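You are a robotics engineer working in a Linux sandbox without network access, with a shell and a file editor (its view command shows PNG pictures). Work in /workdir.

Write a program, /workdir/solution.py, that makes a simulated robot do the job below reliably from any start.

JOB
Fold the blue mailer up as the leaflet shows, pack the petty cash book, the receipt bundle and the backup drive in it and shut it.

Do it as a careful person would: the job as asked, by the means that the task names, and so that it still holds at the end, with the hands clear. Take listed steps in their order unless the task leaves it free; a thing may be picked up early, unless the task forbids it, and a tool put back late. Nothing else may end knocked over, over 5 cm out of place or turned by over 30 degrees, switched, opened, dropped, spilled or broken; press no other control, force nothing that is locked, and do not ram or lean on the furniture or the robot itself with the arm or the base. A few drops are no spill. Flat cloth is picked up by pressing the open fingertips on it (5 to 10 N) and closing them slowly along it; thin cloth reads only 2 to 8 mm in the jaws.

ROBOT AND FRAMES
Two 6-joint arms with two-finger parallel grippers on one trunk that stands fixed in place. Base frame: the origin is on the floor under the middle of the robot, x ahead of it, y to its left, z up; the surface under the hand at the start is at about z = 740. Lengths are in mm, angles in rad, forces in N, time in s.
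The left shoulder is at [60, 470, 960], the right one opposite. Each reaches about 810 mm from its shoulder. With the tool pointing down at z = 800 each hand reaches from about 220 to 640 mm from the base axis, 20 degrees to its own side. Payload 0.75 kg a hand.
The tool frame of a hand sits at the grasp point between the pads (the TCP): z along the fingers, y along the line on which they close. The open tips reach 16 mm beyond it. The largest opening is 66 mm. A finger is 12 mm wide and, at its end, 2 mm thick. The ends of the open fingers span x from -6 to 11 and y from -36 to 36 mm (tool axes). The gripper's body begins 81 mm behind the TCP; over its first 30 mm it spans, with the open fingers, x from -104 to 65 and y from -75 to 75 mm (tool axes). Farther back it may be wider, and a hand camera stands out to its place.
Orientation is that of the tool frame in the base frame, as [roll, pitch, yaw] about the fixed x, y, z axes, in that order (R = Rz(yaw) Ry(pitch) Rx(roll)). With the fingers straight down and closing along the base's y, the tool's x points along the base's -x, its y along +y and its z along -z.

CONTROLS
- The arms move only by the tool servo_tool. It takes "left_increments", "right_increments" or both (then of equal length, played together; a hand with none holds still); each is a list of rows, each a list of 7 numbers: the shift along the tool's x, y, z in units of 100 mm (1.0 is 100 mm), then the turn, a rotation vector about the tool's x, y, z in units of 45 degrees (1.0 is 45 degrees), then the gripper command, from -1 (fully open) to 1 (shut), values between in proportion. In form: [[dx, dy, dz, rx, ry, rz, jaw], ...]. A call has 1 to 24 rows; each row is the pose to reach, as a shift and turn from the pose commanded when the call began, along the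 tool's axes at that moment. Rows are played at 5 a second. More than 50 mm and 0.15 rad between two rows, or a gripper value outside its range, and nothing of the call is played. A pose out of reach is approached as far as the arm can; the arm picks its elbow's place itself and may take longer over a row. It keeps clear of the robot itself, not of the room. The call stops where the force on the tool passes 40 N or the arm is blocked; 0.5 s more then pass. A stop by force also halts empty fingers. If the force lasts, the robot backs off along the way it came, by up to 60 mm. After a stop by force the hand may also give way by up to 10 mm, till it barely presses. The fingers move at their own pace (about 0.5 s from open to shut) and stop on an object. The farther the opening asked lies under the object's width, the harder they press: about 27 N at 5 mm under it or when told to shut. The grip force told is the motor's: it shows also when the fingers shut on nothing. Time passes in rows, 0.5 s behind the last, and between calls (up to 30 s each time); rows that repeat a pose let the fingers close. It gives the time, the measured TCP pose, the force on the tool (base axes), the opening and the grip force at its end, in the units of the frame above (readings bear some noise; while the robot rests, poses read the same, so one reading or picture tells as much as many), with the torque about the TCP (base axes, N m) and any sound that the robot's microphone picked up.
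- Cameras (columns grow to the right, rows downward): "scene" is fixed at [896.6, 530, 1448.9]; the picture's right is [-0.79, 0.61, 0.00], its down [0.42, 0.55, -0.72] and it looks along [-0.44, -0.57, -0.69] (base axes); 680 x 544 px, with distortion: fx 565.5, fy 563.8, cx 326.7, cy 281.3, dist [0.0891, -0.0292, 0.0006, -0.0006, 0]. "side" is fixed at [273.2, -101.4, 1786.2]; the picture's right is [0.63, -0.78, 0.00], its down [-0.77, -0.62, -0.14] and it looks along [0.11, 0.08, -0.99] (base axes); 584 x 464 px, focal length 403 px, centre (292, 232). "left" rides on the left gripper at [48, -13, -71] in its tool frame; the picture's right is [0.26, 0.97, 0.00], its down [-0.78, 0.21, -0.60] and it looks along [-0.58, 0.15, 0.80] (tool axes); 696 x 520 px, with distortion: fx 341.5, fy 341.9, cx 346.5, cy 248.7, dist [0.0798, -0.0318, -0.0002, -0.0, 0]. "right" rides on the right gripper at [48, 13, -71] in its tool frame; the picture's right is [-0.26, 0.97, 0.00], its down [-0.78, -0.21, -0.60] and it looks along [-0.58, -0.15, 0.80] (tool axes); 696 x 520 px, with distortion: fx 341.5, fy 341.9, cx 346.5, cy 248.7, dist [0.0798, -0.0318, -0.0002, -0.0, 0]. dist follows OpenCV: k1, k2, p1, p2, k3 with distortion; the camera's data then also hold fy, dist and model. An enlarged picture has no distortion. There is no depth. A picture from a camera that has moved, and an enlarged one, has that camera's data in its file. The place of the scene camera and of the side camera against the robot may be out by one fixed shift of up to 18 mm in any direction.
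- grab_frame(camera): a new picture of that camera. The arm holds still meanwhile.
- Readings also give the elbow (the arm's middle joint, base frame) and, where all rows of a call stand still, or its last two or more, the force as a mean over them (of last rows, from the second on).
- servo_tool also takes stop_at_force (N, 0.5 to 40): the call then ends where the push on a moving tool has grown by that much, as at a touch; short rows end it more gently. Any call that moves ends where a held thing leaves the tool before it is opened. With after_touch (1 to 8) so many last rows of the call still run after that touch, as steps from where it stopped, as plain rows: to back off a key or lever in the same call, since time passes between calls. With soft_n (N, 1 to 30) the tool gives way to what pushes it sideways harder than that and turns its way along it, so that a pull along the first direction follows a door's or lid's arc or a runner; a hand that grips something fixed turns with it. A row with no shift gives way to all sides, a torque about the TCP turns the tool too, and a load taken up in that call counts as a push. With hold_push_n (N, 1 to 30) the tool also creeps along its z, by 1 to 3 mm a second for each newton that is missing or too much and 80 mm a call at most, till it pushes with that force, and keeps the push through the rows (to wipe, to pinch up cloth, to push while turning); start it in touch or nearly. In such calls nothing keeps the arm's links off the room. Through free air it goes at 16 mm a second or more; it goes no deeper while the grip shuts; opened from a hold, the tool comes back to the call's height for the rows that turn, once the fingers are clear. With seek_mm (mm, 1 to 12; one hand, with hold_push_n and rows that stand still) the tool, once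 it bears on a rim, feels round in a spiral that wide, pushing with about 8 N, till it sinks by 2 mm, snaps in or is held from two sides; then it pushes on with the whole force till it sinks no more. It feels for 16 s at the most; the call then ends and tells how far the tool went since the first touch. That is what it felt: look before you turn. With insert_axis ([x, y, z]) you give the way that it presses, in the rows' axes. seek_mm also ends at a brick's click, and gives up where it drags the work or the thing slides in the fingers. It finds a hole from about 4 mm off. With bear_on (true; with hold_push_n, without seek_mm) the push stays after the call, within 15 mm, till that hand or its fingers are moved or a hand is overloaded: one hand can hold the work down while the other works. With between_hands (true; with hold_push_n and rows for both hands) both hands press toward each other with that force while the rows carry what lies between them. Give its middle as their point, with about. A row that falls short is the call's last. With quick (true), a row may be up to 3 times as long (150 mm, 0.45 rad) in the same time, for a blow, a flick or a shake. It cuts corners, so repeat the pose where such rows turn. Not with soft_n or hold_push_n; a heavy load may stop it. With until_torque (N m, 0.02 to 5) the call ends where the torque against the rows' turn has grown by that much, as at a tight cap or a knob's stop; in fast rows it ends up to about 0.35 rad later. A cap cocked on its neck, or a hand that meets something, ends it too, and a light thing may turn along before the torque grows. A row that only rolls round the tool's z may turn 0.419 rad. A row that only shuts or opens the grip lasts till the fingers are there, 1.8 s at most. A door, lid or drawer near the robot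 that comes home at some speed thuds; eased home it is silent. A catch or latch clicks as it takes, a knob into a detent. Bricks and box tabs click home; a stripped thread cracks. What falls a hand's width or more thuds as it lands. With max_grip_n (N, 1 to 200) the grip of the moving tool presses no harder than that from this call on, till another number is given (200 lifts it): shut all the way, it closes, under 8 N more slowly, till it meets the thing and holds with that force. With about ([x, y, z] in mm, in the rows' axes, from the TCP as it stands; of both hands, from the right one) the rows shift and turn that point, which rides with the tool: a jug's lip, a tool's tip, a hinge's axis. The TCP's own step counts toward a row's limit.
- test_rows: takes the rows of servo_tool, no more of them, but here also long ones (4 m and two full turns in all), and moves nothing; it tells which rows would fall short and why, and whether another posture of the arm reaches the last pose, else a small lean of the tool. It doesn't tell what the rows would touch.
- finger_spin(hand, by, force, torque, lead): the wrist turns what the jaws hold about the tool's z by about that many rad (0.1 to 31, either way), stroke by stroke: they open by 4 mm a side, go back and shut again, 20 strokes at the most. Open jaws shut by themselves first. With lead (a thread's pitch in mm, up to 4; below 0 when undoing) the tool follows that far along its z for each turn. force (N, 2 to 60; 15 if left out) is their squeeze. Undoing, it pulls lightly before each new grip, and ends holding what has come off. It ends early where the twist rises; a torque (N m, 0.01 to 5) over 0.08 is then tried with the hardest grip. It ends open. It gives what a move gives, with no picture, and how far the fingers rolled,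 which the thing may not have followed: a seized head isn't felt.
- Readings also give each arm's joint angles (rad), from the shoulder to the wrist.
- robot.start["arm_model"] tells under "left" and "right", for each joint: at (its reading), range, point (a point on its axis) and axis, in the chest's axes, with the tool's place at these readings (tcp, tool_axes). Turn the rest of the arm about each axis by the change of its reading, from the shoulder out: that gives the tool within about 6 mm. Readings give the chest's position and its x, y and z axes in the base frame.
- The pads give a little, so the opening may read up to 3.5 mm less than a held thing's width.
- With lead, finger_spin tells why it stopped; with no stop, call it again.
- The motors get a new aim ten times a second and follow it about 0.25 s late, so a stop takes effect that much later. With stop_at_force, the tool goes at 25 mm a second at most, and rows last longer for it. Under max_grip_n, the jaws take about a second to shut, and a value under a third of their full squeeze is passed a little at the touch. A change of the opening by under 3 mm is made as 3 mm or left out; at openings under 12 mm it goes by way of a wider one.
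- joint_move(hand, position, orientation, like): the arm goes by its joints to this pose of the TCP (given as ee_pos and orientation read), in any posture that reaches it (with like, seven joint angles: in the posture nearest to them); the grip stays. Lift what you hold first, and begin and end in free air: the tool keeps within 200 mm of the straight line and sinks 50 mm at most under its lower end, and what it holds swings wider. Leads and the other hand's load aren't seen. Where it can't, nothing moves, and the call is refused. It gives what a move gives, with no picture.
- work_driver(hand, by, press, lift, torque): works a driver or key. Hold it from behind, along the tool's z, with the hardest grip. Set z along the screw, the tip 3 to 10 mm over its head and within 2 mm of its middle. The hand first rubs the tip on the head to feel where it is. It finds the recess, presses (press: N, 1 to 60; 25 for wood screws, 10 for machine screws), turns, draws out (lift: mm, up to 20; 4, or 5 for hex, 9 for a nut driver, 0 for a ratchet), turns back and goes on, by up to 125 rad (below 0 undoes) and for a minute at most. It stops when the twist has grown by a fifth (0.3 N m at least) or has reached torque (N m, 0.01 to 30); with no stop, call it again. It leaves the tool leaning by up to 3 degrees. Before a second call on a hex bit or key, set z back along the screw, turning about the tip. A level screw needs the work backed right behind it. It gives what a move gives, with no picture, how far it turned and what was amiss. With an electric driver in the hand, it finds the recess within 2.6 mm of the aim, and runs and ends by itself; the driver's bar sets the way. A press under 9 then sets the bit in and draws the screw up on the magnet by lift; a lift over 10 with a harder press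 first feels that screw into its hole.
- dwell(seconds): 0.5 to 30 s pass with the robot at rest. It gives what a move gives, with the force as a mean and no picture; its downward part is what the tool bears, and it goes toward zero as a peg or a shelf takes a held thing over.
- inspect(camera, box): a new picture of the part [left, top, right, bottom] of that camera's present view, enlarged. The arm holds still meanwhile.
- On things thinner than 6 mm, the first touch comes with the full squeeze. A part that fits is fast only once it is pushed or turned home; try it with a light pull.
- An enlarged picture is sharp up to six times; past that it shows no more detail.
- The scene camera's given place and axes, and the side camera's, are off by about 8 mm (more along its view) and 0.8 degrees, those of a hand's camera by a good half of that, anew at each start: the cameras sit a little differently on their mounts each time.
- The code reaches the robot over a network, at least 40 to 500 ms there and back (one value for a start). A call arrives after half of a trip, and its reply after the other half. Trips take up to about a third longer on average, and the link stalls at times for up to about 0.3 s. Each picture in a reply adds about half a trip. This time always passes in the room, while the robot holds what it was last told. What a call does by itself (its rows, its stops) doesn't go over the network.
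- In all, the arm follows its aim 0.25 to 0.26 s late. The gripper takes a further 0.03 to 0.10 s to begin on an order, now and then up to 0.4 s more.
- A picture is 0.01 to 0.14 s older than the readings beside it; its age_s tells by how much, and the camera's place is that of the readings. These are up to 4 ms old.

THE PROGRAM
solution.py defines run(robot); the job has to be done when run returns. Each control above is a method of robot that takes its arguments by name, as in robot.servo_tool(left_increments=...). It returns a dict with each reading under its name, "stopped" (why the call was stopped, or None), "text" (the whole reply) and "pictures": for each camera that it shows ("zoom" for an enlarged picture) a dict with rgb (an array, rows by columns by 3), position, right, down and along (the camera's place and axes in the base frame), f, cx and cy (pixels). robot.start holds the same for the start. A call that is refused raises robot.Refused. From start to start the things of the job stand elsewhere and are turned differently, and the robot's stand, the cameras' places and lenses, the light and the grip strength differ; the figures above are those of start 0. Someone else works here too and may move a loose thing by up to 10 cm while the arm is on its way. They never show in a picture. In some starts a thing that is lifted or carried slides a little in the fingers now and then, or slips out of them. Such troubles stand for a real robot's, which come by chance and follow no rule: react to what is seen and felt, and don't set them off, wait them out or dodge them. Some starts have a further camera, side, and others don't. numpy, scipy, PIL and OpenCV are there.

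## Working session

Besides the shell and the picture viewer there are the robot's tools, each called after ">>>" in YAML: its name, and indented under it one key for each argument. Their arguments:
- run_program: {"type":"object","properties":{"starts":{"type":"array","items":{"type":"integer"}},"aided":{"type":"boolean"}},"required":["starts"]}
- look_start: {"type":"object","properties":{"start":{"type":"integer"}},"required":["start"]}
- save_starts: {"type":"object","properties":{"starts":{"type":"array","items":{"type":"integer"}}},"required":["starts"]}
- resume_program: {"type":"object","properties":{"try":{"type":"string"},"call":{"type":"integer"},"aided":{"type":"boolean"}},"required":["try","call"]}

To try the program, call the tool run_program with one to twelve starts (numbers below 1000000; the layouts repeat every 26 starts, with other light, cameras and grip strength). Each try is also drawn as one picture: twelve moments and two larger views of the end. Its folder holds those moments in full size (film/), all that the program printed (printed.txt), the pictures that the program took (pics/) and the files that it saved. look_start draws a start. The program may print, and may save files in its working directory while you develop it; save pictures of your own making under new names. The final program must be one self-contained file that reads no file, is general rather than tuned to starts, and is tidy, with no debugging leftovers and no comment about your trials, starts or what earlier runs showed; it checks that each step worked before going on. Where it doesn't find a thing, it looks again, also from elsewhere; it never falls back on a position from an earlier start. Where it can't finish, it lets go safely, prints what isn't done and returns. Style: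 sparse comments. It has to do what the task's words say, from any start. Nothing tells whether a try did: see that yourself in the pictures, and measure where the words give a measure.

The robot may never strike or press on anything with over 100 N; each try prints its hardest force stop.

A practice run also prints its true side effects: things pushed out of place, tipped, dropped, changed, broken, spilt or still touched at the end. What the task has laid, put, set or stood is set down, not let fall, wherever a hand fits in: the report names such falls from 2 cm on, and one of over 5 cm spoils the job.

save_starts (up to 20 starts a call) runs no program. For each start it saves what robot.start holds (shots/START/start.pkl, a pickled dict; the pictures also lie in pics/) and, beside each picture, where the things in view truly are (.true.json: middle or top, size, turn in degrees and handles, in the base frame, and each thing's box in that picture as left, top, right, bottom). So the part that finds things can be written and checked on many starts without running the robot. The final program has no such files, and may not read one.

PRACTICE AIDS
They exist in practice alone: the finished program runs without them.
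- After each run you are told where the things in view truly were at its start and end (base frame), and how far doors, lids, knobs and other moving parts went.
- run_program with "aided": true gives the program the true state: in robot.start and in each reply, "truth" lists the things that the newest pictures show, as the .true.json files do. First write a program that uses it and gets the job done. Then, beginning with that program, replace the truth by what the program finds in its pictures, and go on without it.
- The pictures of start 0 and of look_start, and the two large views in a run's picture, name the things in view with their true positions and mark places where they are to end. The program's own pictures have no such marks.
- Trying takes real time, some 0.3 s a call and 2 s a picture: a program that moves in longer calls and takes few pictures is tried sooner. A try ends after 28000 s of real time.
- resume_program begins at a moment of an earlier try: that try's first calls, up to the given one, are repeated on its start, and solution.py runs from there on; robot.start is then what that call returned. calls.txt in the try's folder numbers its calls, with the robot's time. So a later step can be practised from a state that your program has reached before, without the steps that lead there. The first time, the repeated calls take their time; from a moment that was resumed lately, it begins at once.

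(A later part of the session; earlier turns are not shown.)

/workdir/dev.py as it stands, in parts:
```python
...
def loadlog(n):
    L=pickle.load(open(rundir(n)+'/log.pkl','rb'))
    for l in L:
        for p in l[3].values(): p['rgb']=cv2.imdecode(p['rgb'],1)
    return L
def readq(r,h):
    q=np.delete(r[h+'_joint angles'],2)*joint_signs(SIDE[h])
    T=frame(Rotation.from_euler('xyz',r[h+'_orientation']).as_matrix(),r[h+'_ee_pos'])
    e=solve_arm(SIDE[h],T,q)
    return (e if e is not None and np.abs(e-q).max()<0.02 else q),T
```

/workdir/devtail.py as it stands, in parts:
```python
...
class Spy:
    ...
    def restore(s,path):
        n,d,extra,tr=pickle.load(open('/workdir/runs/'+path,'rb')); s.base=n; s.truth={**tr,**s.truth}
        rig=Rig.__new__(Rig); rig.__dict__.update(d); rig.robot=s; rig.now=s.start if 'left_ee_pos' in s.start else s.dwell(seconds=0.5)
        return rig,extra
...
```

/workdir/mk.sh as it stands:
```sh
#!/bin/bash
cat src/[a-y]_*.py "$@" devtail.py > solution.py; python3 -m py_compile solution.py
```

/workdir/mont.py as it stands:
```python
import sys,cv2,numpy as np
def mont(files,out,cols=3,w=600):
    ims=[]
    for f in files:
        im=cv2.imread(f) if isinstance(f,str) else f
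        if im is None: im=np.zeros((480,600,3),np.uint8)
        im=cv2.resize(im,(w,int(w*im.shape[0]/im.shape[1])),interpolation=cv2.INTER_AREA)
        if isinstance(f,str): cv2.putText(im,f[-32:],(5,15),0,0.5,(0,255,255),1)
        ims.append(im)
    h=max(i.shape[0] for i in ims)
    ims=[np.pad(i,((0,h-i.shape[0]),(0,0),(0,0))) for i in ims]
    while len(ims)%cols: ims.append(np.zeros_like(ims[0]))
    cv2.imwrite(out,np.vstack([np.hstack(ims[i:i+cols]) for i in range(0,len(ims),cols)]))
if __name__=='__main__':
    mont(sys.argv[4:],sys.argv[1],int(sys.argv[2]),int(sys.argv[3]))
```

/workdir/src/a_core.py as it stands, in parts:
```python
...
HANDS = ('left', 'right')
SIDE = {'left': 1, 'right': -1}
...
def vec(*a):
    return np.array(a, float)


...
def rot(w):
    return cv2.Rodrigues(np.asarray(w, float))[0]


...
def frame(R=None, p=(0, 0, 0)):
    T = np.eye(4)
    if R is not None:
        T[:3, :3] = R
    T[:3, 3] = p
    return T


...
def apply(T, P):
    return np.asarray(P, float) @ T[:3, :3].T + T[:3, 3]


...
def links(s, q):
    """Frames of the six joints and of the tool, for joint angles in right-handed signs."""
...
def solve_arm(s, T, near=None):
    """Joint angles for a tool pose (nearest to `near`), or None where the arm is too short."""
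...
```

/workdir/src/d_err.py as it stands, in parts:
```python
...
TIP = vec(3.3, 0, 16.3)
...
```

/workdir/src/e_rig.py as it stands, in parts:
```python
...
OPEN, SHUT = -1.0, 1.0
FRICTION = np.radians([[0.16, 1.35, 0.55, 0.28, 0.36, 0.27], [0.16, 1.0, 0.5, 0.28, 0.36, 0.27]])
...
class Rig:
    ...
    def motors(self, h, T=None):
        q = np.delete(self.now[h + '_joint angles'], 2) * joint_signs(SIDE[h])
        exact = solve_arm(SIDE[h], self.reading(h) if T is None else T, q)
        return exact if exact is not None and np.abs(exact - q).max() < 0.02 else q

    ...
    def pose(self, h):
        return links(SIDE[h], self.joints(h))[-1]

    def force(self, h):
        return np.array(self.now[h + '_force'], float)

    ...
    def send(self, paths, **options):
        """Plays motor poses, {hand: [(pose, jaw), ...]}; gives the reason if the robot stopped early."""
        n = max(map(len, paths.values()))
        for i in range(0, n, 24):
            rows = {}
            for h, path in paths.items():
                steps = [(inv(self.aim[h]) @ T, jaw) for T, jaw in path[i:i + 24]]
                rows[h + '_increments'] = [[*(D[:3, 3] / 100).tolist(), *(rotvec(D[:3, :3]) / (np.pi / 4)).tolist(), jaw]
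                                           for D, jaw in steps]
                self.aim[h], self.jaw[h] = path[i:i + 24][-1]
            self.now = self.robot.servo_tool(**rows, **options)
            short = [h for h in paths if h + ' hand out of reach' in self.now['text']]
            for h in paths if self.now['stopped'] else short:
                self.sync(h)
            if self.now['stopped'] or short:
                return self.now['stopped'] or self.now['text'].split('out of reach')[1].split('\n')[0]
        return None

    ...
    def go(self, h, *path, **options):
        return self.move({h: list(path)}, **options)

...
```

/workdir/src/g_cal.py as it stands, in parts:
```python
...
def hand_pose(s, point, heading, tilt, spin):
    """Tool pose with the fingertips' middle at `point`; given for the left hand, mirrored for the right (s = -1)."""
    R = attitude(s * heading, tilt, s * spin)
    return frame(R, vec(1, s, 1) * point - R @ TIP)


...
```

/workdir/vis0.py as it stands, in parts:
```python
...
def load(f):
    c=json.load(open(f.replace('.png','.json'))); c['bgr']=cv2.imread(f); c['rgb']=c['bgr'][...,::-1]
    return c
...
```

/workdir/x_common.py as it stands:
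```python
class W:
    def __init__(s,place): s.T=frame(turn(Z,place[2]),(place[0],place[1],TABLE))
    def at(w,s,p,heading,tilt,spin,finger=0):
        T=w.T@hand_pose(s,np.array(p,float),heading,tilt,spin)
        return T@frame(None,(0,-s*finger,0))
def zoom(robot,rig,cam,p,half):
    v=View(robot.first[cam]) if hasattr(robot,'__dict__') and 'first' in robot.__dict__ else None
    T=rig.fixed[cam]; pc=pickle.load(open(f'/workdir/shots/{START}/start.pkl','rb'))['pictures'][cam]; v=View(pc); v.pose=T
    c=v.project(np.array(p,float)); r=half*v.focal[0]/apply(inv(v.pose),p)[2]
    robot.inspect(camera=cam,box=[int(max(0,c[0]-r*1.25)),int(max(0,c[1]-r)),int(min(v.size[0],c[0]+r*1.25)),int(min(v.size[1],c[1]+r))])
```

```bash
cd /workdir; cat >> src/a_core.py <<'E'


def jacobian(s, q, point=None):
    """How the tool moves (mm at `point`, rad) with each joint."""
    F = links(s, q)
    point = F[-1][:3, 3] if point is None else point
    axes = [T[:3, k] for T, k in zip(F, (2, 1, 1, 0, 1, 0))]
    return np.array([np.r_[np.cross(a, point - T[:3, 3]), a] for a, T in zip(axes, F)]).T
E
cat > st.py <<'E'
from dev import *
def series(n,aim0=None):
    L=loadlog(n); r=L[0][2]; aim=aim0 or {h:readq(r,h)[1] for h in HANDS}; out=[]
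    for name,k,r,P,_ in L:
        if 'left_ee_pos' not in r: continue
        for h in HANDS:
            if h+'_increments' in k:
                x=k[h+'_increments'][-1]; aim[h]=aim[h]@frame(rot(np.array(x[3:6])*np.pi/4),np.array(x[:3])*100)
                if r['stopped']: aim[h]=readq(r,h)[1]
            q,T=readq(r,h); qc=solve_arm(SIDE[h],aim[h],q); J=jacobian(SIDE[h],q)
            if qc is None: continue
            tau=J.T@np.r_[np.array(r[h+'_force'])/1000,r[h+'_moment']]
            out.append((h,r['time'],np.degrees(q-qc),tau,r[h+'_force'],r['stopped']))
    return out
if __name__=='__main__':
    np.set_printoptions(precision=2)
    for o in series(6)[8::2]: print(o[1],o[2],o[3])
    ck=pickle.load(open('runs/007_start15/ck_cal.pkl','rb'))
    for o in series(8,ck[1]['aim'])[2:20]: print(o[0][0],o[1],o[2],o[3],o[5] or '')
E
python3 st.py
```

```text
9.3 [-0.   -1.27  0.13  0.23  0.08 -0.2 ] [ 0.82 -0.88 -0.65  0.31  0.02  0.01]
11.7 [-0.02 -1.14  0.1   0.2   0.15 -0.21] [ 0.56 -0.59 -0.15  0.2   0.21  0.01]
12.8 [-0.01 -1.18 -0.06  0.19  0.13 -0.06] [ 0.08 -0.64 -0.7  -0.01 -0.07 -0.  ]
13.8 [-0.03 -1.   -0.17  0.27  0.15 -0.2 ] [ 0.16 -1.03 -0.68  0.03  0.07  0.  ]
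14.8 [ 0.   -0.57  0.05  0.2  -0.38 -0.12] [ 0.07 -0.13  0.93  0.04  0.56  0.03]
15.9 [-0.03 -0.2   0.28  0.22 -0.48 -0.11] [ 0.08  0.39  1.05 -0.01  0.41 -0.01]
17.0 [-0.03  0.18  0.44  0.23 -0.37 -0.17] [ 0.19  0.87  1.53  0.05  0.56 -0.  ]
18.0 [-0.04  0.59  0.41  0.25 -0.25 -0.14] [ 0.34  1.65  2.09  0.11  0.62 -0.01]
19.1 [-0.02  0.96  0.42  0.24 -0.27 -0.17] [ 0.21  1.53  1.63  0.06  0.34 -0.  ]
20.1 [-0.03  1.24  0.66  0.24 -0.5  -0.16] [ 0.38  1.71  1.14  0.16 -0.07  0.01]
21.2 [-0.04  1.37  0.67  0.25 -0.44 -0.19] [ 0.18  1.98  1.36  0.1  -0.01  0.04]
27.0 [ 0.01  1.23  0.27  0.21 -0.23 -0.11] [ 0.29  1.27  0.44  0.08 -0.32 -0.02]
30.1 [-0.03 -0.94 -0.49  0.22  0.33 -0.2 ] [ 0.24 -1.29 -1.12  0.03 -0.16 -0.04]
31.2 [-0.06 -0.97 -0.45  0.35  0.24 -0.33] [ 0.3  -1.16 -1.05  0.07 -0.19 -0.03]
32.2 [-0.08 -0.89 -0.28  0.32  0.16 -0.28] [ 0.26 -1.39 -0.71  0.05  0.11 -0.01]
33.3 [-0.08 -1.53 -0.28  0.35  0.64 -0.29] [ 0.14 -7.2  -2.4   0.04  0.91  0.  ]
34.3 [-0.02 -2.25 -0.15  0.35  0.94 -0.28] [-0.2  -8.61 -1.83 -0.03  1.7   0.01]
35.4 [-0.   -2.92 -0.04  0.26  1.04 -0.14] [-0.42 -9.7  -1.09 -0.14  2.58  0.06]
36.7 [0. 0. 0. 0. 0. 0.] [-0.21 -0.19 -0.16 -0.08 -0.14 -0.02]
38.8 [0. 0. 0. 0. 0. 0.] [-0.28  0.28  0.31 -0.06  0.06  0.01]
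40.2 [ 0.04 -2.84 -0.21  0.24 -0.02 -0.06] [ 0.   -7.91 -1.4  -0.11  1.51  0.  ]
41.3 [ 0.03 -1.52 -0.3   0.25 -1.25 -0.2 ] [ 0.03 -5.81 -4.1  -0.05 -1.06  0.  ]
42.4 [ 0.03 -0.18 -0.42  0.3  -0.91 -0.27] [ 0.18 -1.88 -2.3   0.02 -1.03 -0.04]
43.5 [ 0.05  1.05 -0.26  0.27 -0.82 -0.22] [-0.03 -0.24 -2.44 -0.   -1.64 -0.01]
l 90.0 [-0.33 -0.66 -0.46 -0.32  0.52 -0.09] [ 0.27 -0.67 -0.64 -0.14  0.08  0.03] 
r 90.0 [-0.05 -0.34  0.43 -0.45  0.33  0.2 ] [ 0.48 -0.18  2.09 -0.12  1.4   0.03] 
l 91.9 [-0.3  -0.53 -0.34 -0.45  0.62 -0.02] [ 0.29 -0.83 -0.92 -0.3   0.04  0.01] 
r 91.9 [ 0.1  -0.82  0.06 -1.96  0.77  1.81] [ 1.07 -1.41  1.69 -0.04  1.48 -0.01] 
l 93.2 [-0.31 -0.51 -0.3  -0.5   0.6   0.06] [ 0.08 -1.23 -0.8  -0.27  0.37  0.06] 
r 93.2 [-0.23 -2.05  0.25 -0.34  0.04  0.34] [ 0.36 -6.56 -1.19  0.23  0.92 -0.03] 
l 94.9 [-0.2  -0.82  0.17 -0.1   0.81 -0.68] [-0.38 -0.68  0.95  0.38  0.88  0.06] 
r 94.9 [-0.22 -1.98  0.12 -0.45  0.09  0.48] [ 0.34 -6.76 -1.23  0.25  0.91 -0.01] 
l 96.2 [-0.38 -1.94  0.42 -0.28  1.3  -1.33] [ 0.73 -5.61  2.85  1.04  2.97 -0.28] 
r 96.2 [-0.21 -1.94  0.08 -0.56 -0.01  0.52] [-0.01 -6.4  -0.64  0.18  1.04  0.02] 
l 97.8 [0. 0. 0. 0. 0. 0.] [ 0.13 -1.67 -0.7  -0.3   0.54 -0.07] stopped in row 3 (left hand): the force on the tool passed its limit at 41 N (the readings are from after the stop); the commanded pose is now the measured one
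r 97.8 [-0.29 -1.89  0.   -0.19  0.09  0.19] [ 0.1  -1.79 -0.3   0.03  0.15 -0.02] stopped in row 3 (left hand): the force on the tool passed its limit at 41 N (the readings are from after the stop); the commanded pose is now the measured one
l 99.3 [ 1.01 -1.96  0.59 -0.84  1.11 -0.46] [ 1.99 -7.2  -0.2   0.02  2.82 -0.28] 
r 99.3 [-0.45 -1.95  0.09  0.13  0.04 -0.15] [-0.33 -0.25  0.08 -0.04 -0.01 -0.  ] 
l 100.6 [ 1.12 -2.11  0.47 -0.52  0.88 -0.28] [ 1.57 -6.01  0.46  0.27  2.48 -0.2 ] 
r 100.6 [-0.45 -1.94  0.06  0.11  0.05 -0.12] [-0.41  0.07  0.23 -0.08 -0.04 -0.  ] 
l 101.9 [ 1.07 -2.15  0.21 -0.1   0.61 -0.48] [ 1.81 -6.75 -0.52 -0.05  2.45 -0.17] 
r 101.9 [-0.44 -1.96  0.08  0.1   0.04 -0.11] [-0.16  0.    0.22 -0.08  0.01 -0.03] 
```

```bash
cd /workdir; python3 - <<'E'
s=open('src/e_rig.py').read()
s=s.replace("for h in paths if self.now['stopped'] else short:","for h in HANDS if self.now['stopped'] else short:")
open('src/e_rig.py','w').write(s)
E
cat >> x_common.py <<'E'
def rep(rig,h,tag):
    q=rig.motors(h); qc=solve_arm(SIDE[h],rig.aim[h],q); J=jacobian(SIDE[h],q)
    tau=J.T@np.r_[rig.force(h)/1000,rig.now[h+'_moment']]
    print(tag,'tip',apply(rig.pose(h),TIP),'dq',np.degrees(q-qc)[:5].round(2).tolist(),'tau',tau[:5].round(1).tolist(),'F',rig.force(h).round().astype(int))
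E
cat > e6.py <<'E'
START=15
def experiment(robot):
    rig,x=robot.restore('007_start15/ck_cal.pkl'); w=W(x['place'])
    L,R='left','right'
    for h in HANDS: rig.friction[h]=FRICTION*0
    P=lambda z,y=330: hand_pose(1,vec(450,y,740+z),-90,20,0)
    rig.go(L,(P(50),SHUT)); rig.go(L,P(0),step=5); rep(rig,L,'0')
    for z in (-2,-4,-5,-6,-7,-8,-9,-10,-12,-14,-16):
        rig.go(L,P(z)); rep(rig,L,z)
    rig.now=robot.dwell(seconds=5); rep(rig,L,'dwell')
    for z in (-12,-8,-4,0,4,8,12):
        rig.go(L,P(z)); rep(rig,L,z)
    rig.go(L,P(25)); rig.go(L,P(0),step=5); rep(rig,L,'0')
    ax=(rig.aim[L][:3,:3].T@-Z).tolist()
    rig.go(L,*[P(0)]*6,hold_push_n=4,insert_axis=ax); rep(rig,L,'hp'); print([l for l in rig.now['text'].split('\n') if not l.startswith(('left_','right_','chest'))])
    rig.go(L,P(0,300),step=3,hold_push_n=4,insert_axis=ax); rep(rig,L,'hp'); print([l for l in rig.now['text'].split('\n') if not l.startswith(('left_','right_','chest'))])
    rig.go(L,P(0,300)); rep(rig,L,'after')
    rig.go(L,P(40,300),step=5); rep(rig,L,'up')
    rig.go(L,P(20,300),step=5); rep(rig,L,'down')
E
./mk.sh x_common.py e6.py
```

```text
(no output)
```

>>> resume_program:
  try: "007_start15"
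  call: 47

```text
start 15: the program ran to its end; ended at 126 s after 28 calls; force stops 1, the hardest at 43 N; side effects: none; picture: runs/009_start15/film.png
truly, at the start (base frame, mm): blue mailer middle [335.0, 11.0, 741.0], turned -92.0 degrees; petty cash book middle [694.0, -173.0, 748.0], turned 175.0 degrees; blue mailer inside top [339.0, 10.0, 743.0], turned -92.0 degrees; receipt bundle middle [517.0, -294.0, 748.0], turned -155.0 degrees; backup drive middle [722.0, 280.0, 748.0], turned -37.0 degrees; blue mailer left outer wall middle [341.0, 153.0, 741.0], turned to 0.0 degrees (shut 90.0, open 0.0); blue mailer left wall top middle [342.0, 191.0, 741.0], turned to 0.0 degrees (shut 90.0, open 0.0); blue mailer right inner wall middle [327.0, -207.0, 741.0], turned to 0.0 degrees (shut 90.0, open 0.0); blue mailer right wall top middle [329.0, -170.0, 741.0], turned to 0.0 degrees (shut 90.0, open 0.0); blue mailer left front ear middle [241.0, 149.0, 741.0], turned to -0.0 degrees (shut 90.0, open 0.0); blue mailer left inner wall middle [344.0, 229.0, 741.0], turned to 0.0 degrees (shut 90.0, open 0.0); blue mailer right outer wall middle [330.0, -132.0, 741.0], turned to 0.0 degrees (shut 90.0, open 0.0); blue mailer right back ear middle [430.0, -128.0, 741.0], turned to 0.0 degrees (shut 90.0, open 0.0); blue mailer left back ear middle [440.0, 142.0, 741.0], turned to 0.0 degrees (shut 90.0, open 0.0); blue mailer front wall middle [235.0, 14.0, 741.0], turned to 0.0 degrees (shut 90.0, open 0.0); blue mailer back wall middle [437.0, 7.0, 741.0], turned to -0.0 degrees (shut 90.0, open 0.0)
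truly, at the end (base frame, mm): blue mailer middle [335.0, 11.0, 741.0], turned -92.0 degrees; petty cash book middle [694.0, -173.0, 748.0], turned 175.0 degrees; blue mailer inside top [339.0, 10.0, 743.0], turned -92.0 degrees; receipt bundle middle [517.0, -294.0, 748.0], turned -155.0 degrees; backup drive middle [722.0, 280.0, 748.0], turned -37.0 degrees; blue mailer left inner wall middle [344.0, 229.0, 741.0], turned to 0.0 degrees (shut 90.0, open 0.0); blue mailer left wall top middle [342.0, 191.0, 741.0], turned to 0.0 degrees (shut 90.0, open 0.0); blue mailer left back ear middle [440.0, 142.0, 741.0], turned to 0.0 degrees (shut 90.0, open 0.0); blue mailer left outer wall middle [341.0, 153.0, 741.0], turned to 0.0 degrees (shut 90.0, open 0.0); blue mailer left lid wing middle [541.0, 126.0, 741.0], turned to 0.0 degrees (shut 90.0, open 0.0); blue mailer left front ear middle [241.0, 149.0, 741.0], turned to -0.0 degrees (shut 90.0, open 0.0); blue mailer back wall middle [437.0, 7.0, 741.0], turned to -0.0 degrees (shut 90.0, open 0.0); blue mailer right inner wall middle [327.0, -207.0, 741.0], turned to 0.0 degrees (shut 90.0, open 0.0); blue mailer lid middle [536.0, 3.0, 741.0], turned to 0.0 degrees (shut 90.0, open 0.0); blue mailer right wall top middle [329.0, -170.0, 741.0], turned to 0.0 degrees (shut 90.0, open 0.0); blue mailer right outer wall middle [330.0, -132.0, 741.0], turned to 0.0 degrees (shut 90.0, open 0.0)
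truly, parts that move: blue mailer left outer wall turns from 90 (shut) to 0 (open) degrees: 0 at the start, 0 to 0 on the way, 0 at the end; blue mailer left wall top turns from 90 (shut) to 0 (open) degrees: 0 at the start, 0 to 0 on the way, 0 at the end; blue mailer right inner wall turns from 90 (shut) to 0 (open) degrees: 0 at the start, 0 to 0 on the way, 0 at the end; blue mailer right wall top turns from 90 (shut) to 0 (open) degrees: 0 at the start, 0 to 0 on the way, 0 at the end; blue mailer left front ear turns from 90 (shut) to 0 (open) degrees: -0 at the start, -0 to -0 on the way, -0 at the end; blue mailer left inner wall turns from 90 (shut) to 0 (open) degrees: 0 at the start, 0 to 0 on the way, 0 at the end; blue mailer right outer wall turns from 90 (shut) to 0 (open) degrees: 0 at the start, 0 to 0 on the way, 0 at the end; blue mailer right back ear turns from 90 (shut) to 0 (open) degrees: 0 at the start, 0 to 0 on the way, 0 at the end
-1.22, 0.19, -0.21, 1.09] tau [0.4, -4.1, 2.2, 0.4, 2.6] F [-12   5  17]
-8 tip [449.  326.4 741.7] dq [-0.22, -1.35, 0.18, -0.11, 1.22] tau [1.1, -5.0, 2.3, 0.6, 2.7] F [-13   7  20]
-9 tip [449.  326.4 741.6] dq [-0.17, -1.48, 0.21, -0.21, 1.34] tau [1.0, -5.6, 2.2, 0.5, 2.9] F [-14   8  22]
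-10 tip [449.1 326.5 741.6] dq [-0.15, -1.62, 0.2, -0.11, 1.47] tau [0.8, -6.0, 2.7, 0.6, 3.4] F [-16   8  24]
-12 tip [449.1 326.4 741.5] dq [-0.11, -1.94, 0.34, -0.19, 1.57] tau [1.3, -7.4, 2.0, 0.5, 3.4] F [-15   9  28]
-14 tip [449.2 326.4 741.6] dq [-0.03, -2.22, 0.38, -0.26, 1.85] tau [1.0, -7.8, 3.4, 0.6, 4.3] F [-20  10  31]
-16 tip [449.  324.5 743.3] dq [0.0, 0.0, 0.0, 0.0, 0.0] tau [0.0, -0.2, -0.1, -0.1, 0.1] F [0 0 0]
dwell tip [449.1 325.4 743.1] dq [0.06, 0.02, -0.03, 0.2, 0.01] tau [0.1, -0.4, 0.2, 0.0, 0.3] F [-1  1  2]
-12 tip [450.9 326.9 741.7] dq [-0.0, -1.91, 0.24, -0.37, 1.36] tau [-1.0, -7.7, 0.3, -0.6, 3.2] F [-11   2  26]
-8 tip [450.9 327.1 741.7] dq [0.0, -1.3, 0.15, -0.63, 0.94] tau [-0.9, -6.6, 0.4, -0.5, 2.7] F [-10   1  22]
-4 tip [450.8 327.1 741.7] dq [-0.06, -0.74, 0.12, -0.84, 0.4] tau [-1.4, -5.8, -0.8, -0.8, 1.7] F [-6 -2 17]
0 tip [450.7 327.  741.8] dq [-0.12, -0.17, 0.05, -0.97, -0.01] tau [-1.6, -3.4, -2.3, -1.0, 0.2] F [ 1 -5  7]
4 tip [450.4 327.3 741.9] dq [-0.23, 0.34, 0.05, -0.87, -0.56] tau [-1.1, -1.8, -3.0, -1.0, -0.9] F [ 6 -5  1]
8 tip [449.  329.6 742.2] dq [-0.1, 0.79, 0.06, -0.38, -0.66] tau [0.1, -0.6, -2.2, -0.4, -1.1] F [ 5 -2 -2]
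12 tip [446.5 330.8 742.4] dq [-0.05, 1.35, -0.05, 0.01, -0.34] tau [-0.1, 0.7, -0.4, -0.0, -0.6] F [ 2 -1 -3]
0 tip [451.5 330.8 742.9] dq [0.08, -0.44, 0.01, 0.26, 0.02] tau [-0.4, -0.0, 1.3, 0.2, 0.9] F [-4  0  2]
hp tip [452.1 331.2 742.2] dq [0.16, -0.33, 0.03, 0.03, -0.21] tau [0.1, -2.1, 1.4, 0.2, 1.4] F [-7  2  9]
['time: 118.5', "left joints allow a turn about the tool's z of: [2.793, -3.316]", 'stops so far: 1, the hardest at 43 N']
hp tip [449.8 303.1 743.2] dq [0.3, -0.7, 0.46, 0.42, 0.02] tau [-0.1, 0.3, 2.2, 0.4, 1.3] F [-6  2  3]
['time: 121.4', "left joints allow a turn about the tool's z of: [2.793, -3.142]", 'stops so far: 1, the hardest at 43 N']
after tip [450.  302.6 742.9] dq [0.24, -0.62, 0.38, 0.41, 0.0] tau [-0.1, -0.1, 1.5, 0.3, 1.0] F [-4  2  3]
up tip [445.5 303.  766.3] dq [0.13, 1.73, 0.22, 0.08, -0.6] tau [-0.1, 1.1, -0.4, -0.1, -0.6] F [ 2 -1 -4]
down tip [452.6 301.5 765.5] dq [0.16, -0.85, 0.12, 0.38, -0.09] tau [0.3, -1.0, -0.3, 0.0, 0.2] F [0 1 3]
```

```bash
cd /workdir; ls; wc -l src/*.py *.py; ls runs | tail -20
```

```text
__pycache__
cal.pkl
cal1.py
cal2.py
cal3.py
dev.py
devtail.py
dump.py
e1.py
e2.py
e3.py
e4.py
e5.py
e6.py
fr.py
fr2.py
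geo.py
hull.py
lib0.py
locals.json
mk.sh
mont.py
pics
poses.json
runs
shots
solution.py
src
st.py
start0
tmp
vis0.py
x_common.py
  133 src/a_core.py
   91 src/b_box.py
   79 src/c_view.py
  109 src/d_err.py
  152 src/e_rig.py
   50 src/g_cal.py
   35 cal1.py
   42 cal2.py
   17 cal3.py
   37 dev.py
   42 devtail.py
   18 dump.py
   16 e1.py
   32 e2.py
   23 e3.py
   18 e4.py
    4 e5.py
   19 e6.py
   17 fr.py
    9 fr2.py
   32 geo.py
   37 hull.py
   42 lib0.py
   15 mont.py
  689 solution.py
   19 st.py
   16 vis0.py
   14 x_common.py
 1807 total
002_start0
003_start0
004_start0
004_start15
004_start5
005_start5
006_start0
007_start15
008_start15
009_start15
```

```bash
cd /workdir; cat src/a_core.py src/b_box.py src/c_view.py
```

```text
"""Folds a roll-end mailer with two arms, packs three things into it and shuts it."""
import cv2
import numpy as np
from scipy.optimize import least_squares
from scipy.spatial.transform import Rotation

HANDS = ('left', 'right')
SIDE = {'left': 1, 'right': -1}
HAND = {1: 'left', -1: 'right'}
X, Y, Z = np.eye(3)


class Failed(Exception):
    pass


def vec(*a):
    return np.array(a, float)


def unit(v):
    return np.asarray(v, float) / np.linalg.norm(v)


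def cosd(a):
    return np.cos(np.radians(a))


def sind(a):
    return np.sin(np.radians(a))


def wrap(a, period=360.0):
    return (a + period / 2) % period - period / 2


def rot(w):
    return cv2.Rodrigues(np.asarray(w, float))[0]


def turn(axis, degrees):
    return rot(np.asarray(axis, float) * np.radians(degrees))


def rotvec(R):
    return Rotation.from_matrix(R).as_rotvec()


def frame(R=None, p=(0, 0, 0)):
    T = np.eye(4)
    if R is not None:
        T[:3, :3] = R
    T[:3, 3] = p
    return T


def inv(T):
    return frame(T[:3, :3].T, -T[:3, :3].T @ T[:3, 3])


def apply(T, P):
    return np.asarray(P, float) @ T[:3, :3].T + T[:3, 3]


def nudge(x):
    """Small rigid motion from a shift in mm and a rotation vector in degrees."""
    return frame(rot(np.radians(x[3:6])), x[:3])


def blend(A, B, t):
    return frame(A[:3, :3] @ rot(t * rotvec(A[:3, :3].T @ B[:3, :3])), A[:3, 3] + t * (B[:3, 3] - A[:3, 3]))


# ---------------------------------------------------------------- arm kinematics

UPPER, FORE, WRIST = np.hypot(59.55, 300), 300.0, 199.8
BEND = np.arctan2(59.55, 300)
FLANGE = np.array([[0, 0, 1.0], [0, 1, 0], [-1, 0, 0]])
Q_LOW = vec(-3.054, -1.815, 0.035, -3.054, -1.832, -3.054)
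Q_HIGH = vec(3.054, 1.221, 3.106, 3.054, 2.199, 3.054)


def joint_signs(s):
    return vec(-s, 1, 1, -s, 1, -s)


def links(s, q):
    """Frames of the six joints and of the tool, for joint angles in right-handed signs."""
    T = frame(rot(Z * q[0]), (60, 470 * s, 960))
    out = [T]
    for axis, angle, shift in ((Y, q[1], (0, 0, 0)), (Y, q[2] - np.pi / 2, (59.55, 0, 300)), (X, q[3], (200, 0, 0)),
                               (Y, q[4], (100, 0, 0)), (X, q[5], (0, 0, 0))):
        T = T @ frame(rot(axis * angle), shift)
        out.append(T)
    return out + [T @ frame(FLANGE, (WRIST, 0, 0))]


def solve_arm(s, T, near=None):
    """Joint angles for a tool pose (nearest to `near`), or None where the arm is too short."""
    w = T[:3, 3] - WRIST * T[:3, 2] - vec(60, 470 * s, 960)
    r, d = np.hypot(w[0], w[1]), np.linalg.norm(w)
    if d > UPPER + FORE - 1 or d < 80:
        return None
    shoulder = np.pi / 2 - np.arctan2(w[2], r) - np.arccos((UPPER ** 2 + d * d - FORE ** 2) / (2 * UPPER * d)) - BEND
    elbow = np.pi - np.arccos((UPPER ** 2 + FORE ** 2 - d * d) / (2 * UPPER * FORE)) + BEND
    waist = np.arctan2(w[1], w[0])
    M = (rot(Z * waist) @ rot(Y * (shoulder + elbow - np.pi / 2))).T @ T[:3, :3] @ FLANGE.T
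    options = []
    for k in (1, -1):
        options.append(vec(waist, shoulder, elbow, np.arctan2(k * M[1, 0], -k * M[2, 0]),
                           k * np.arccos(np.clip(M[0, 0], -1, 1)), np.arctan2(k * M[0, 1], k * M[0, 2])))
    if near is None:
        return options[0]
    for q in options:
        q[3::2] = near[3::2] + wrap(q[3::2] - near[3::2], 2 * np.pi)
    return min(options, key=lambda q: np.abs(q - near).sum())


def in_range(q, margin=0.03):
    return q is not None and bool(np.all(q > Q_LOW + margin) and np.all(q < Q_HIGH - margin))


def attitude(heading, tilt, spin):
    """Tool axes: turned by `spin` about the vertical, then the fingers swung by `tilt` from down toward `heading`."""
    return turn(vec(sind(heading), -cosd(heading), 0), tilt) @ turn(Z, spin) @ np.diag([-1.0, 1, -1])


def jacobian(s, q, point=None):
    """How the tool moves (mm at `point`, rad) with each joint."""
    F = links(s, q)
    point = F[-1][:3, 3] if point is None else point
    axes = [T[:3, k] for T, k in zip(F, (2, 1, 1, 0, 1, 0))]
    return np.array([np.r_[np.cross(a, point - T[:3, 3]), a] for a, T in zip(axes, F)]).T


# ---------------------------------------------------------------- the mailer

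TABLE, CARD = 740.0, 2.8
HALF_U, HALF_V, HEIGHT, LID = 66.5, 108.3, 68.8, 130.2


def arc(centre, radius, a0, a1, n=5):
    return [(centre[0] + radius * cosd(a), centre[1] + radius * sind(a)) for a in np.linspace(a0, a1, n)]


def mirrored(half):
    return half + [(u, -v) for u, v in half[::-1] if v]


def build_panels():
    """name: (parent, point on the crease, crease axis, outline) on the flat blank; u runs to the lid, v to the left."""
    panels = {
        'floor': (None, None, None, mirrored([(66.5, 108.3), (-66.5, 108.3)])),
        'front': ('floor', (-66.5, 0), Y, mirrored([(-66.5, 105.3), (-135.2, 105.3)] + arc((-135.2, 0), 10.5, 90, 0))),
        'back': ('floor', (66.5, 0), -Y, mirrored([(135.3, 105.3), (66.5, 105.3)])),
        'lid': ('back', (135.3, 0), -Y, mirrored([(265.5, 97.3), (135.3, 97.3)])),
        'tuck': ('lid', (265.5, 0), -Y, mirrored(arc((307.5, 73), 19.5, 0, 90) + [(265.5, 92.5)])),
    }
    ear = [(133.5, 105.3), (130.8, 143), (118, 167.5), (73, 167.5), (70, 164.5), (70, 105.3)]
    wing = [(258.5, 97.3), (236, 157.5), (192.5, 157.5), (177.3, 148.5), (163.7, 138.8), (150.5, 126.5), (141.3, 112.5),
            (138, 97.3)]
    for s, k in ((1, 'L'), (-1, 'R')):
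        for name, parent, crease, outline in (
                ('earB', 'back', 105, ear), ('earF', 'front', 105, [(-u, v) for u, v in ear]), ('wing', 'lid', 97, wing),
                ('outer', 'floor', 108.3, [(67.7, 108.3), (67.7, 177.5), (-67.7, 177.5), (-67.7, 108.3)]),
                ('top', 'outer' + k, 177.3, [(63.6, 177.5), (63.6, 184.2), (-63.6, 184.2), (-63.6, 177.5)]),
                ('inner', 'top' + k, 184.2, [(63.6, 184.2), (60.7, 251.5), (-60.7, 251.5), (-63.6, 184.2)])):
            panels[name + k] = (parent, (0, s * crease), s * X, [(u, s * v) for u, v in outline])
    for name, (parent, point, axis, outline) in panels.items():
        outline = np.array(outline, float)
        if cv2.contourArea(outline.astype(np.float32), True) < 0:
            outline = outline[::-1]
        panels[name] = (parent, None if point is None else vec(*point, 0), axis, outline)
    return panels


PANELS = build_panels()
CREASES = [name for name in PANELS if name != 'floor']


def panel_frames(pose, angles):
    """Where each panel's flat coordinates lie in the base frame; z = 0 is the middle of the card."""
    out = {'floor': pose}
    for name in CREASES:
        parent, point, axis, _ = PANELS[name]
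        R = turn(axis, angles.get(name, 0.0))
        out[name] = out[parent] @ frame(R, point - R @ point)
    return out


def on_table(x, y, yaw):
    return frame(turn(Z, yaw), (x, y, TABLE + CARD / 2))


def inside(outline, P):
    a, b = outline, np.roll(outline, -1, 0)
    u, v = P[:, :1], P[:, 1:2]
    spans = (a[:, 1] > v) != (b[:, 1] > v)
    cross = a[:, 0] + (v - a[:, 1]) * (b[:, 0] - a[:, 0]) / np.where(b[:, 1] == a[:, 1], 1, b[:, 1] - a[:, 1])
    return (spans & (u < cross)).sum(1) % 2 == 1


def rim_samples(outline, step):
    """Points along an outline, with their outward normals."""
    points, normals = [], []
    for a, b in zip(outline, np.roll(outline, -1, 0)):
        length = np.linalg.norm(b - a)
        n = max(1, int(round(length / step)))
        points += [a + (b - a) * (i + 0.5) / n for i in range(n)]
        normals += [vec(b[1] - a[1], a[0] - b[0]) / length] * n
    return np.pad(points, ((0, 0), (0, 1))), np.pad(normals, ((0, 0), (0, 1)))


def on_blank(P):
    return np.any([inside(p[3], P) for p in PANELS.values()], 0)


def blank_rim():
    points, normals = map(np.vstack, zip(*[rim_samples(p[3], 5) for p in PANELS.values()]))
    free = ~on_blank(points + 2 * normals) & ~on_blank(points + 5 * normals)
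    return points[free], normals[free]


RIM, RIM_NORMALS = blank_rim()


# ---------------------------------------------------------------- pictures

class View:
    """A picture with its lens; `pose` is the camera's frame (right, down, along) in the base frame."""

    def __init__(self, picture):
        self.rgb = np.asarray(picture['rgb']).astype(np.float32)
        axes = np.array([picture['right'], picture['down'], picture['along']], float).T
        self.pose = frame(Rotation.from_matrix(axes).as_matrix(), picture['position'])
        self.focal = vec(picture['f'], picture.get('fy') or picture['f'])
        self.centre = vec(picture['cx'], picture['cy']) - 0.5
        self.dist = np.zeros(5) if picture.get('dist') is None else np.array(picture['dist'], float)
        self.size = vec(*self.rgb.shape[1::-1])
        self.blue = self.rgb[..., 2] - self.rgb[..., 0]
        self.hidden = np.zeros(self.rgb.shape[:2], np.float32)

    def project(self, P, pose=None):
        q = apply(inv(self.pose if pose is None else pose), P)
        depth = np.maximum(q[..., 2], 1e-3)
        x, y = np.clip(q[..., 0] / depth, -4, 4), np.clip(q[..., 1] / depth, -4, 4)
        k1, k2, p1, p2, k3 = self.dist
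        r2 = np.minimum(x * x + y * y, 2.0)
        d = 1 + r2 * (k1 + r2 * (k2 + r2 * k3))
        return np.stack([x * d + 2 * p1 * x * y + p2 * (r2 + 2 * x * x),
                         y * d + p1 * (r2 + 2 * y * y) + 2 * p2 * x * y], -1) * self.focal + self.centre

    def rays(self, pixels):
        K = np.array([[self.focal[0], 0, self.centre[0]], [0, self.focal[1], self.centre[1]], [0, 0, 1]])
        xy = cv2.undistortPoints(np.asarray(pixels, float).reshape(-1, 1, 2), K, self.dist)[:, 0]
        return np.c_[xy, np.ones(len(xy))] @ self.pose[:3, :3].T

    def on_plane(self, pixels, z):
        d = self.rays(pixels)
        return self.pose[:3, 3] + d * ((z - self.pose[2, 3]) / d[:, 2:])

    def shows(self, pixels, margin=2):
        return np.all((pixels > margin) & (pixels < self.size - 1 - margin), -1)


def sample(image, pixels):
    m = np.asarray(pixels, np.float32)
    m = m[:, None] if m.ndim == 2 else m
    out = cv2.remap(image, m[..., 0], m[..., 1], cv2.INTER_LINEAR, borderMode=cv2.BORDER_REPLICATE)
    return out[:, 0] if np.ndim(pixels) == 2 else out


def screen_normals(view, P, along, out):
    """Pixels of edge points, and the unit normals of the edges in the picture on the side of `out`."""
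    px = view.project(P)
    t = view.project(P + along) - px
    n = np.c_[t[:, 1], -t[:, 0]] / (np.linalg.norm(t, axis=1, keepdims=True) + 1e-9)
    return px, n * np.sign(np.sum(n * (view.project(P + out) - px), 1, keepdims=True) + 1e-12)


def peaks(score, steps):
    """Place of each row's largest value, between the samples."""
    i = np.clip(score.argmax(1), 1, score.shape[1] - 2)
    rows = np.arange(len(score))
    a, b, c = score[rows, i - 1], score[rows, i], score[rows, i + 1]
    return steps[i] + np.clip(0.5 * (a - c) / np.minimum(a - 2 * b + c, -1e-6), -1, 1) * (steps[1] - steps[0]), i


def rim_edges(view, pose, reach):
    """Finds the flat blank's rim near where `pose` puts it: rim indices, pixels found, their normals."""
    P = apply(pose, RIM + Z * CARD / 2)
    out = RIM_NORMALS @ pose[:3, :3].T
    px, n = screen_normals(view, P, np.cross(Z, out), out)
    steps = np.arange(-reach, reach + 0.1, 0.5)
    line = px[:, None] + n[:, None] * steps[None, :, None]
    drop = sample(view.blue, line - n[:, None]) - sample(view.blue, line + n[:, None])
    offset, i = peaks(drop * (1 - 0.4 * np.abs(steps) / reach), steps)
    found = px + n * offset[:, None]
    near, far = sample(view.rgb, found - 3 * n), sample(view.rgb, found + 5 * n)
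    good = (view.shows(found, 6) & (drop[np.arange(len(i)), i] > 14) & (np.abs(offset) < reach - 0.6)
            & (near[:, 2] > 1.35 * near[:, 0] + 10) & (near[:, 2] > 70) & (far[:, 0] > 0.5 * near[:, 2])
            & (far[:, 2] < 1.25 * far[:, 0]) & (sample(view.hidden, found) < 0.1))
    return np.flatnonzero(good), found[good], n[good]
```

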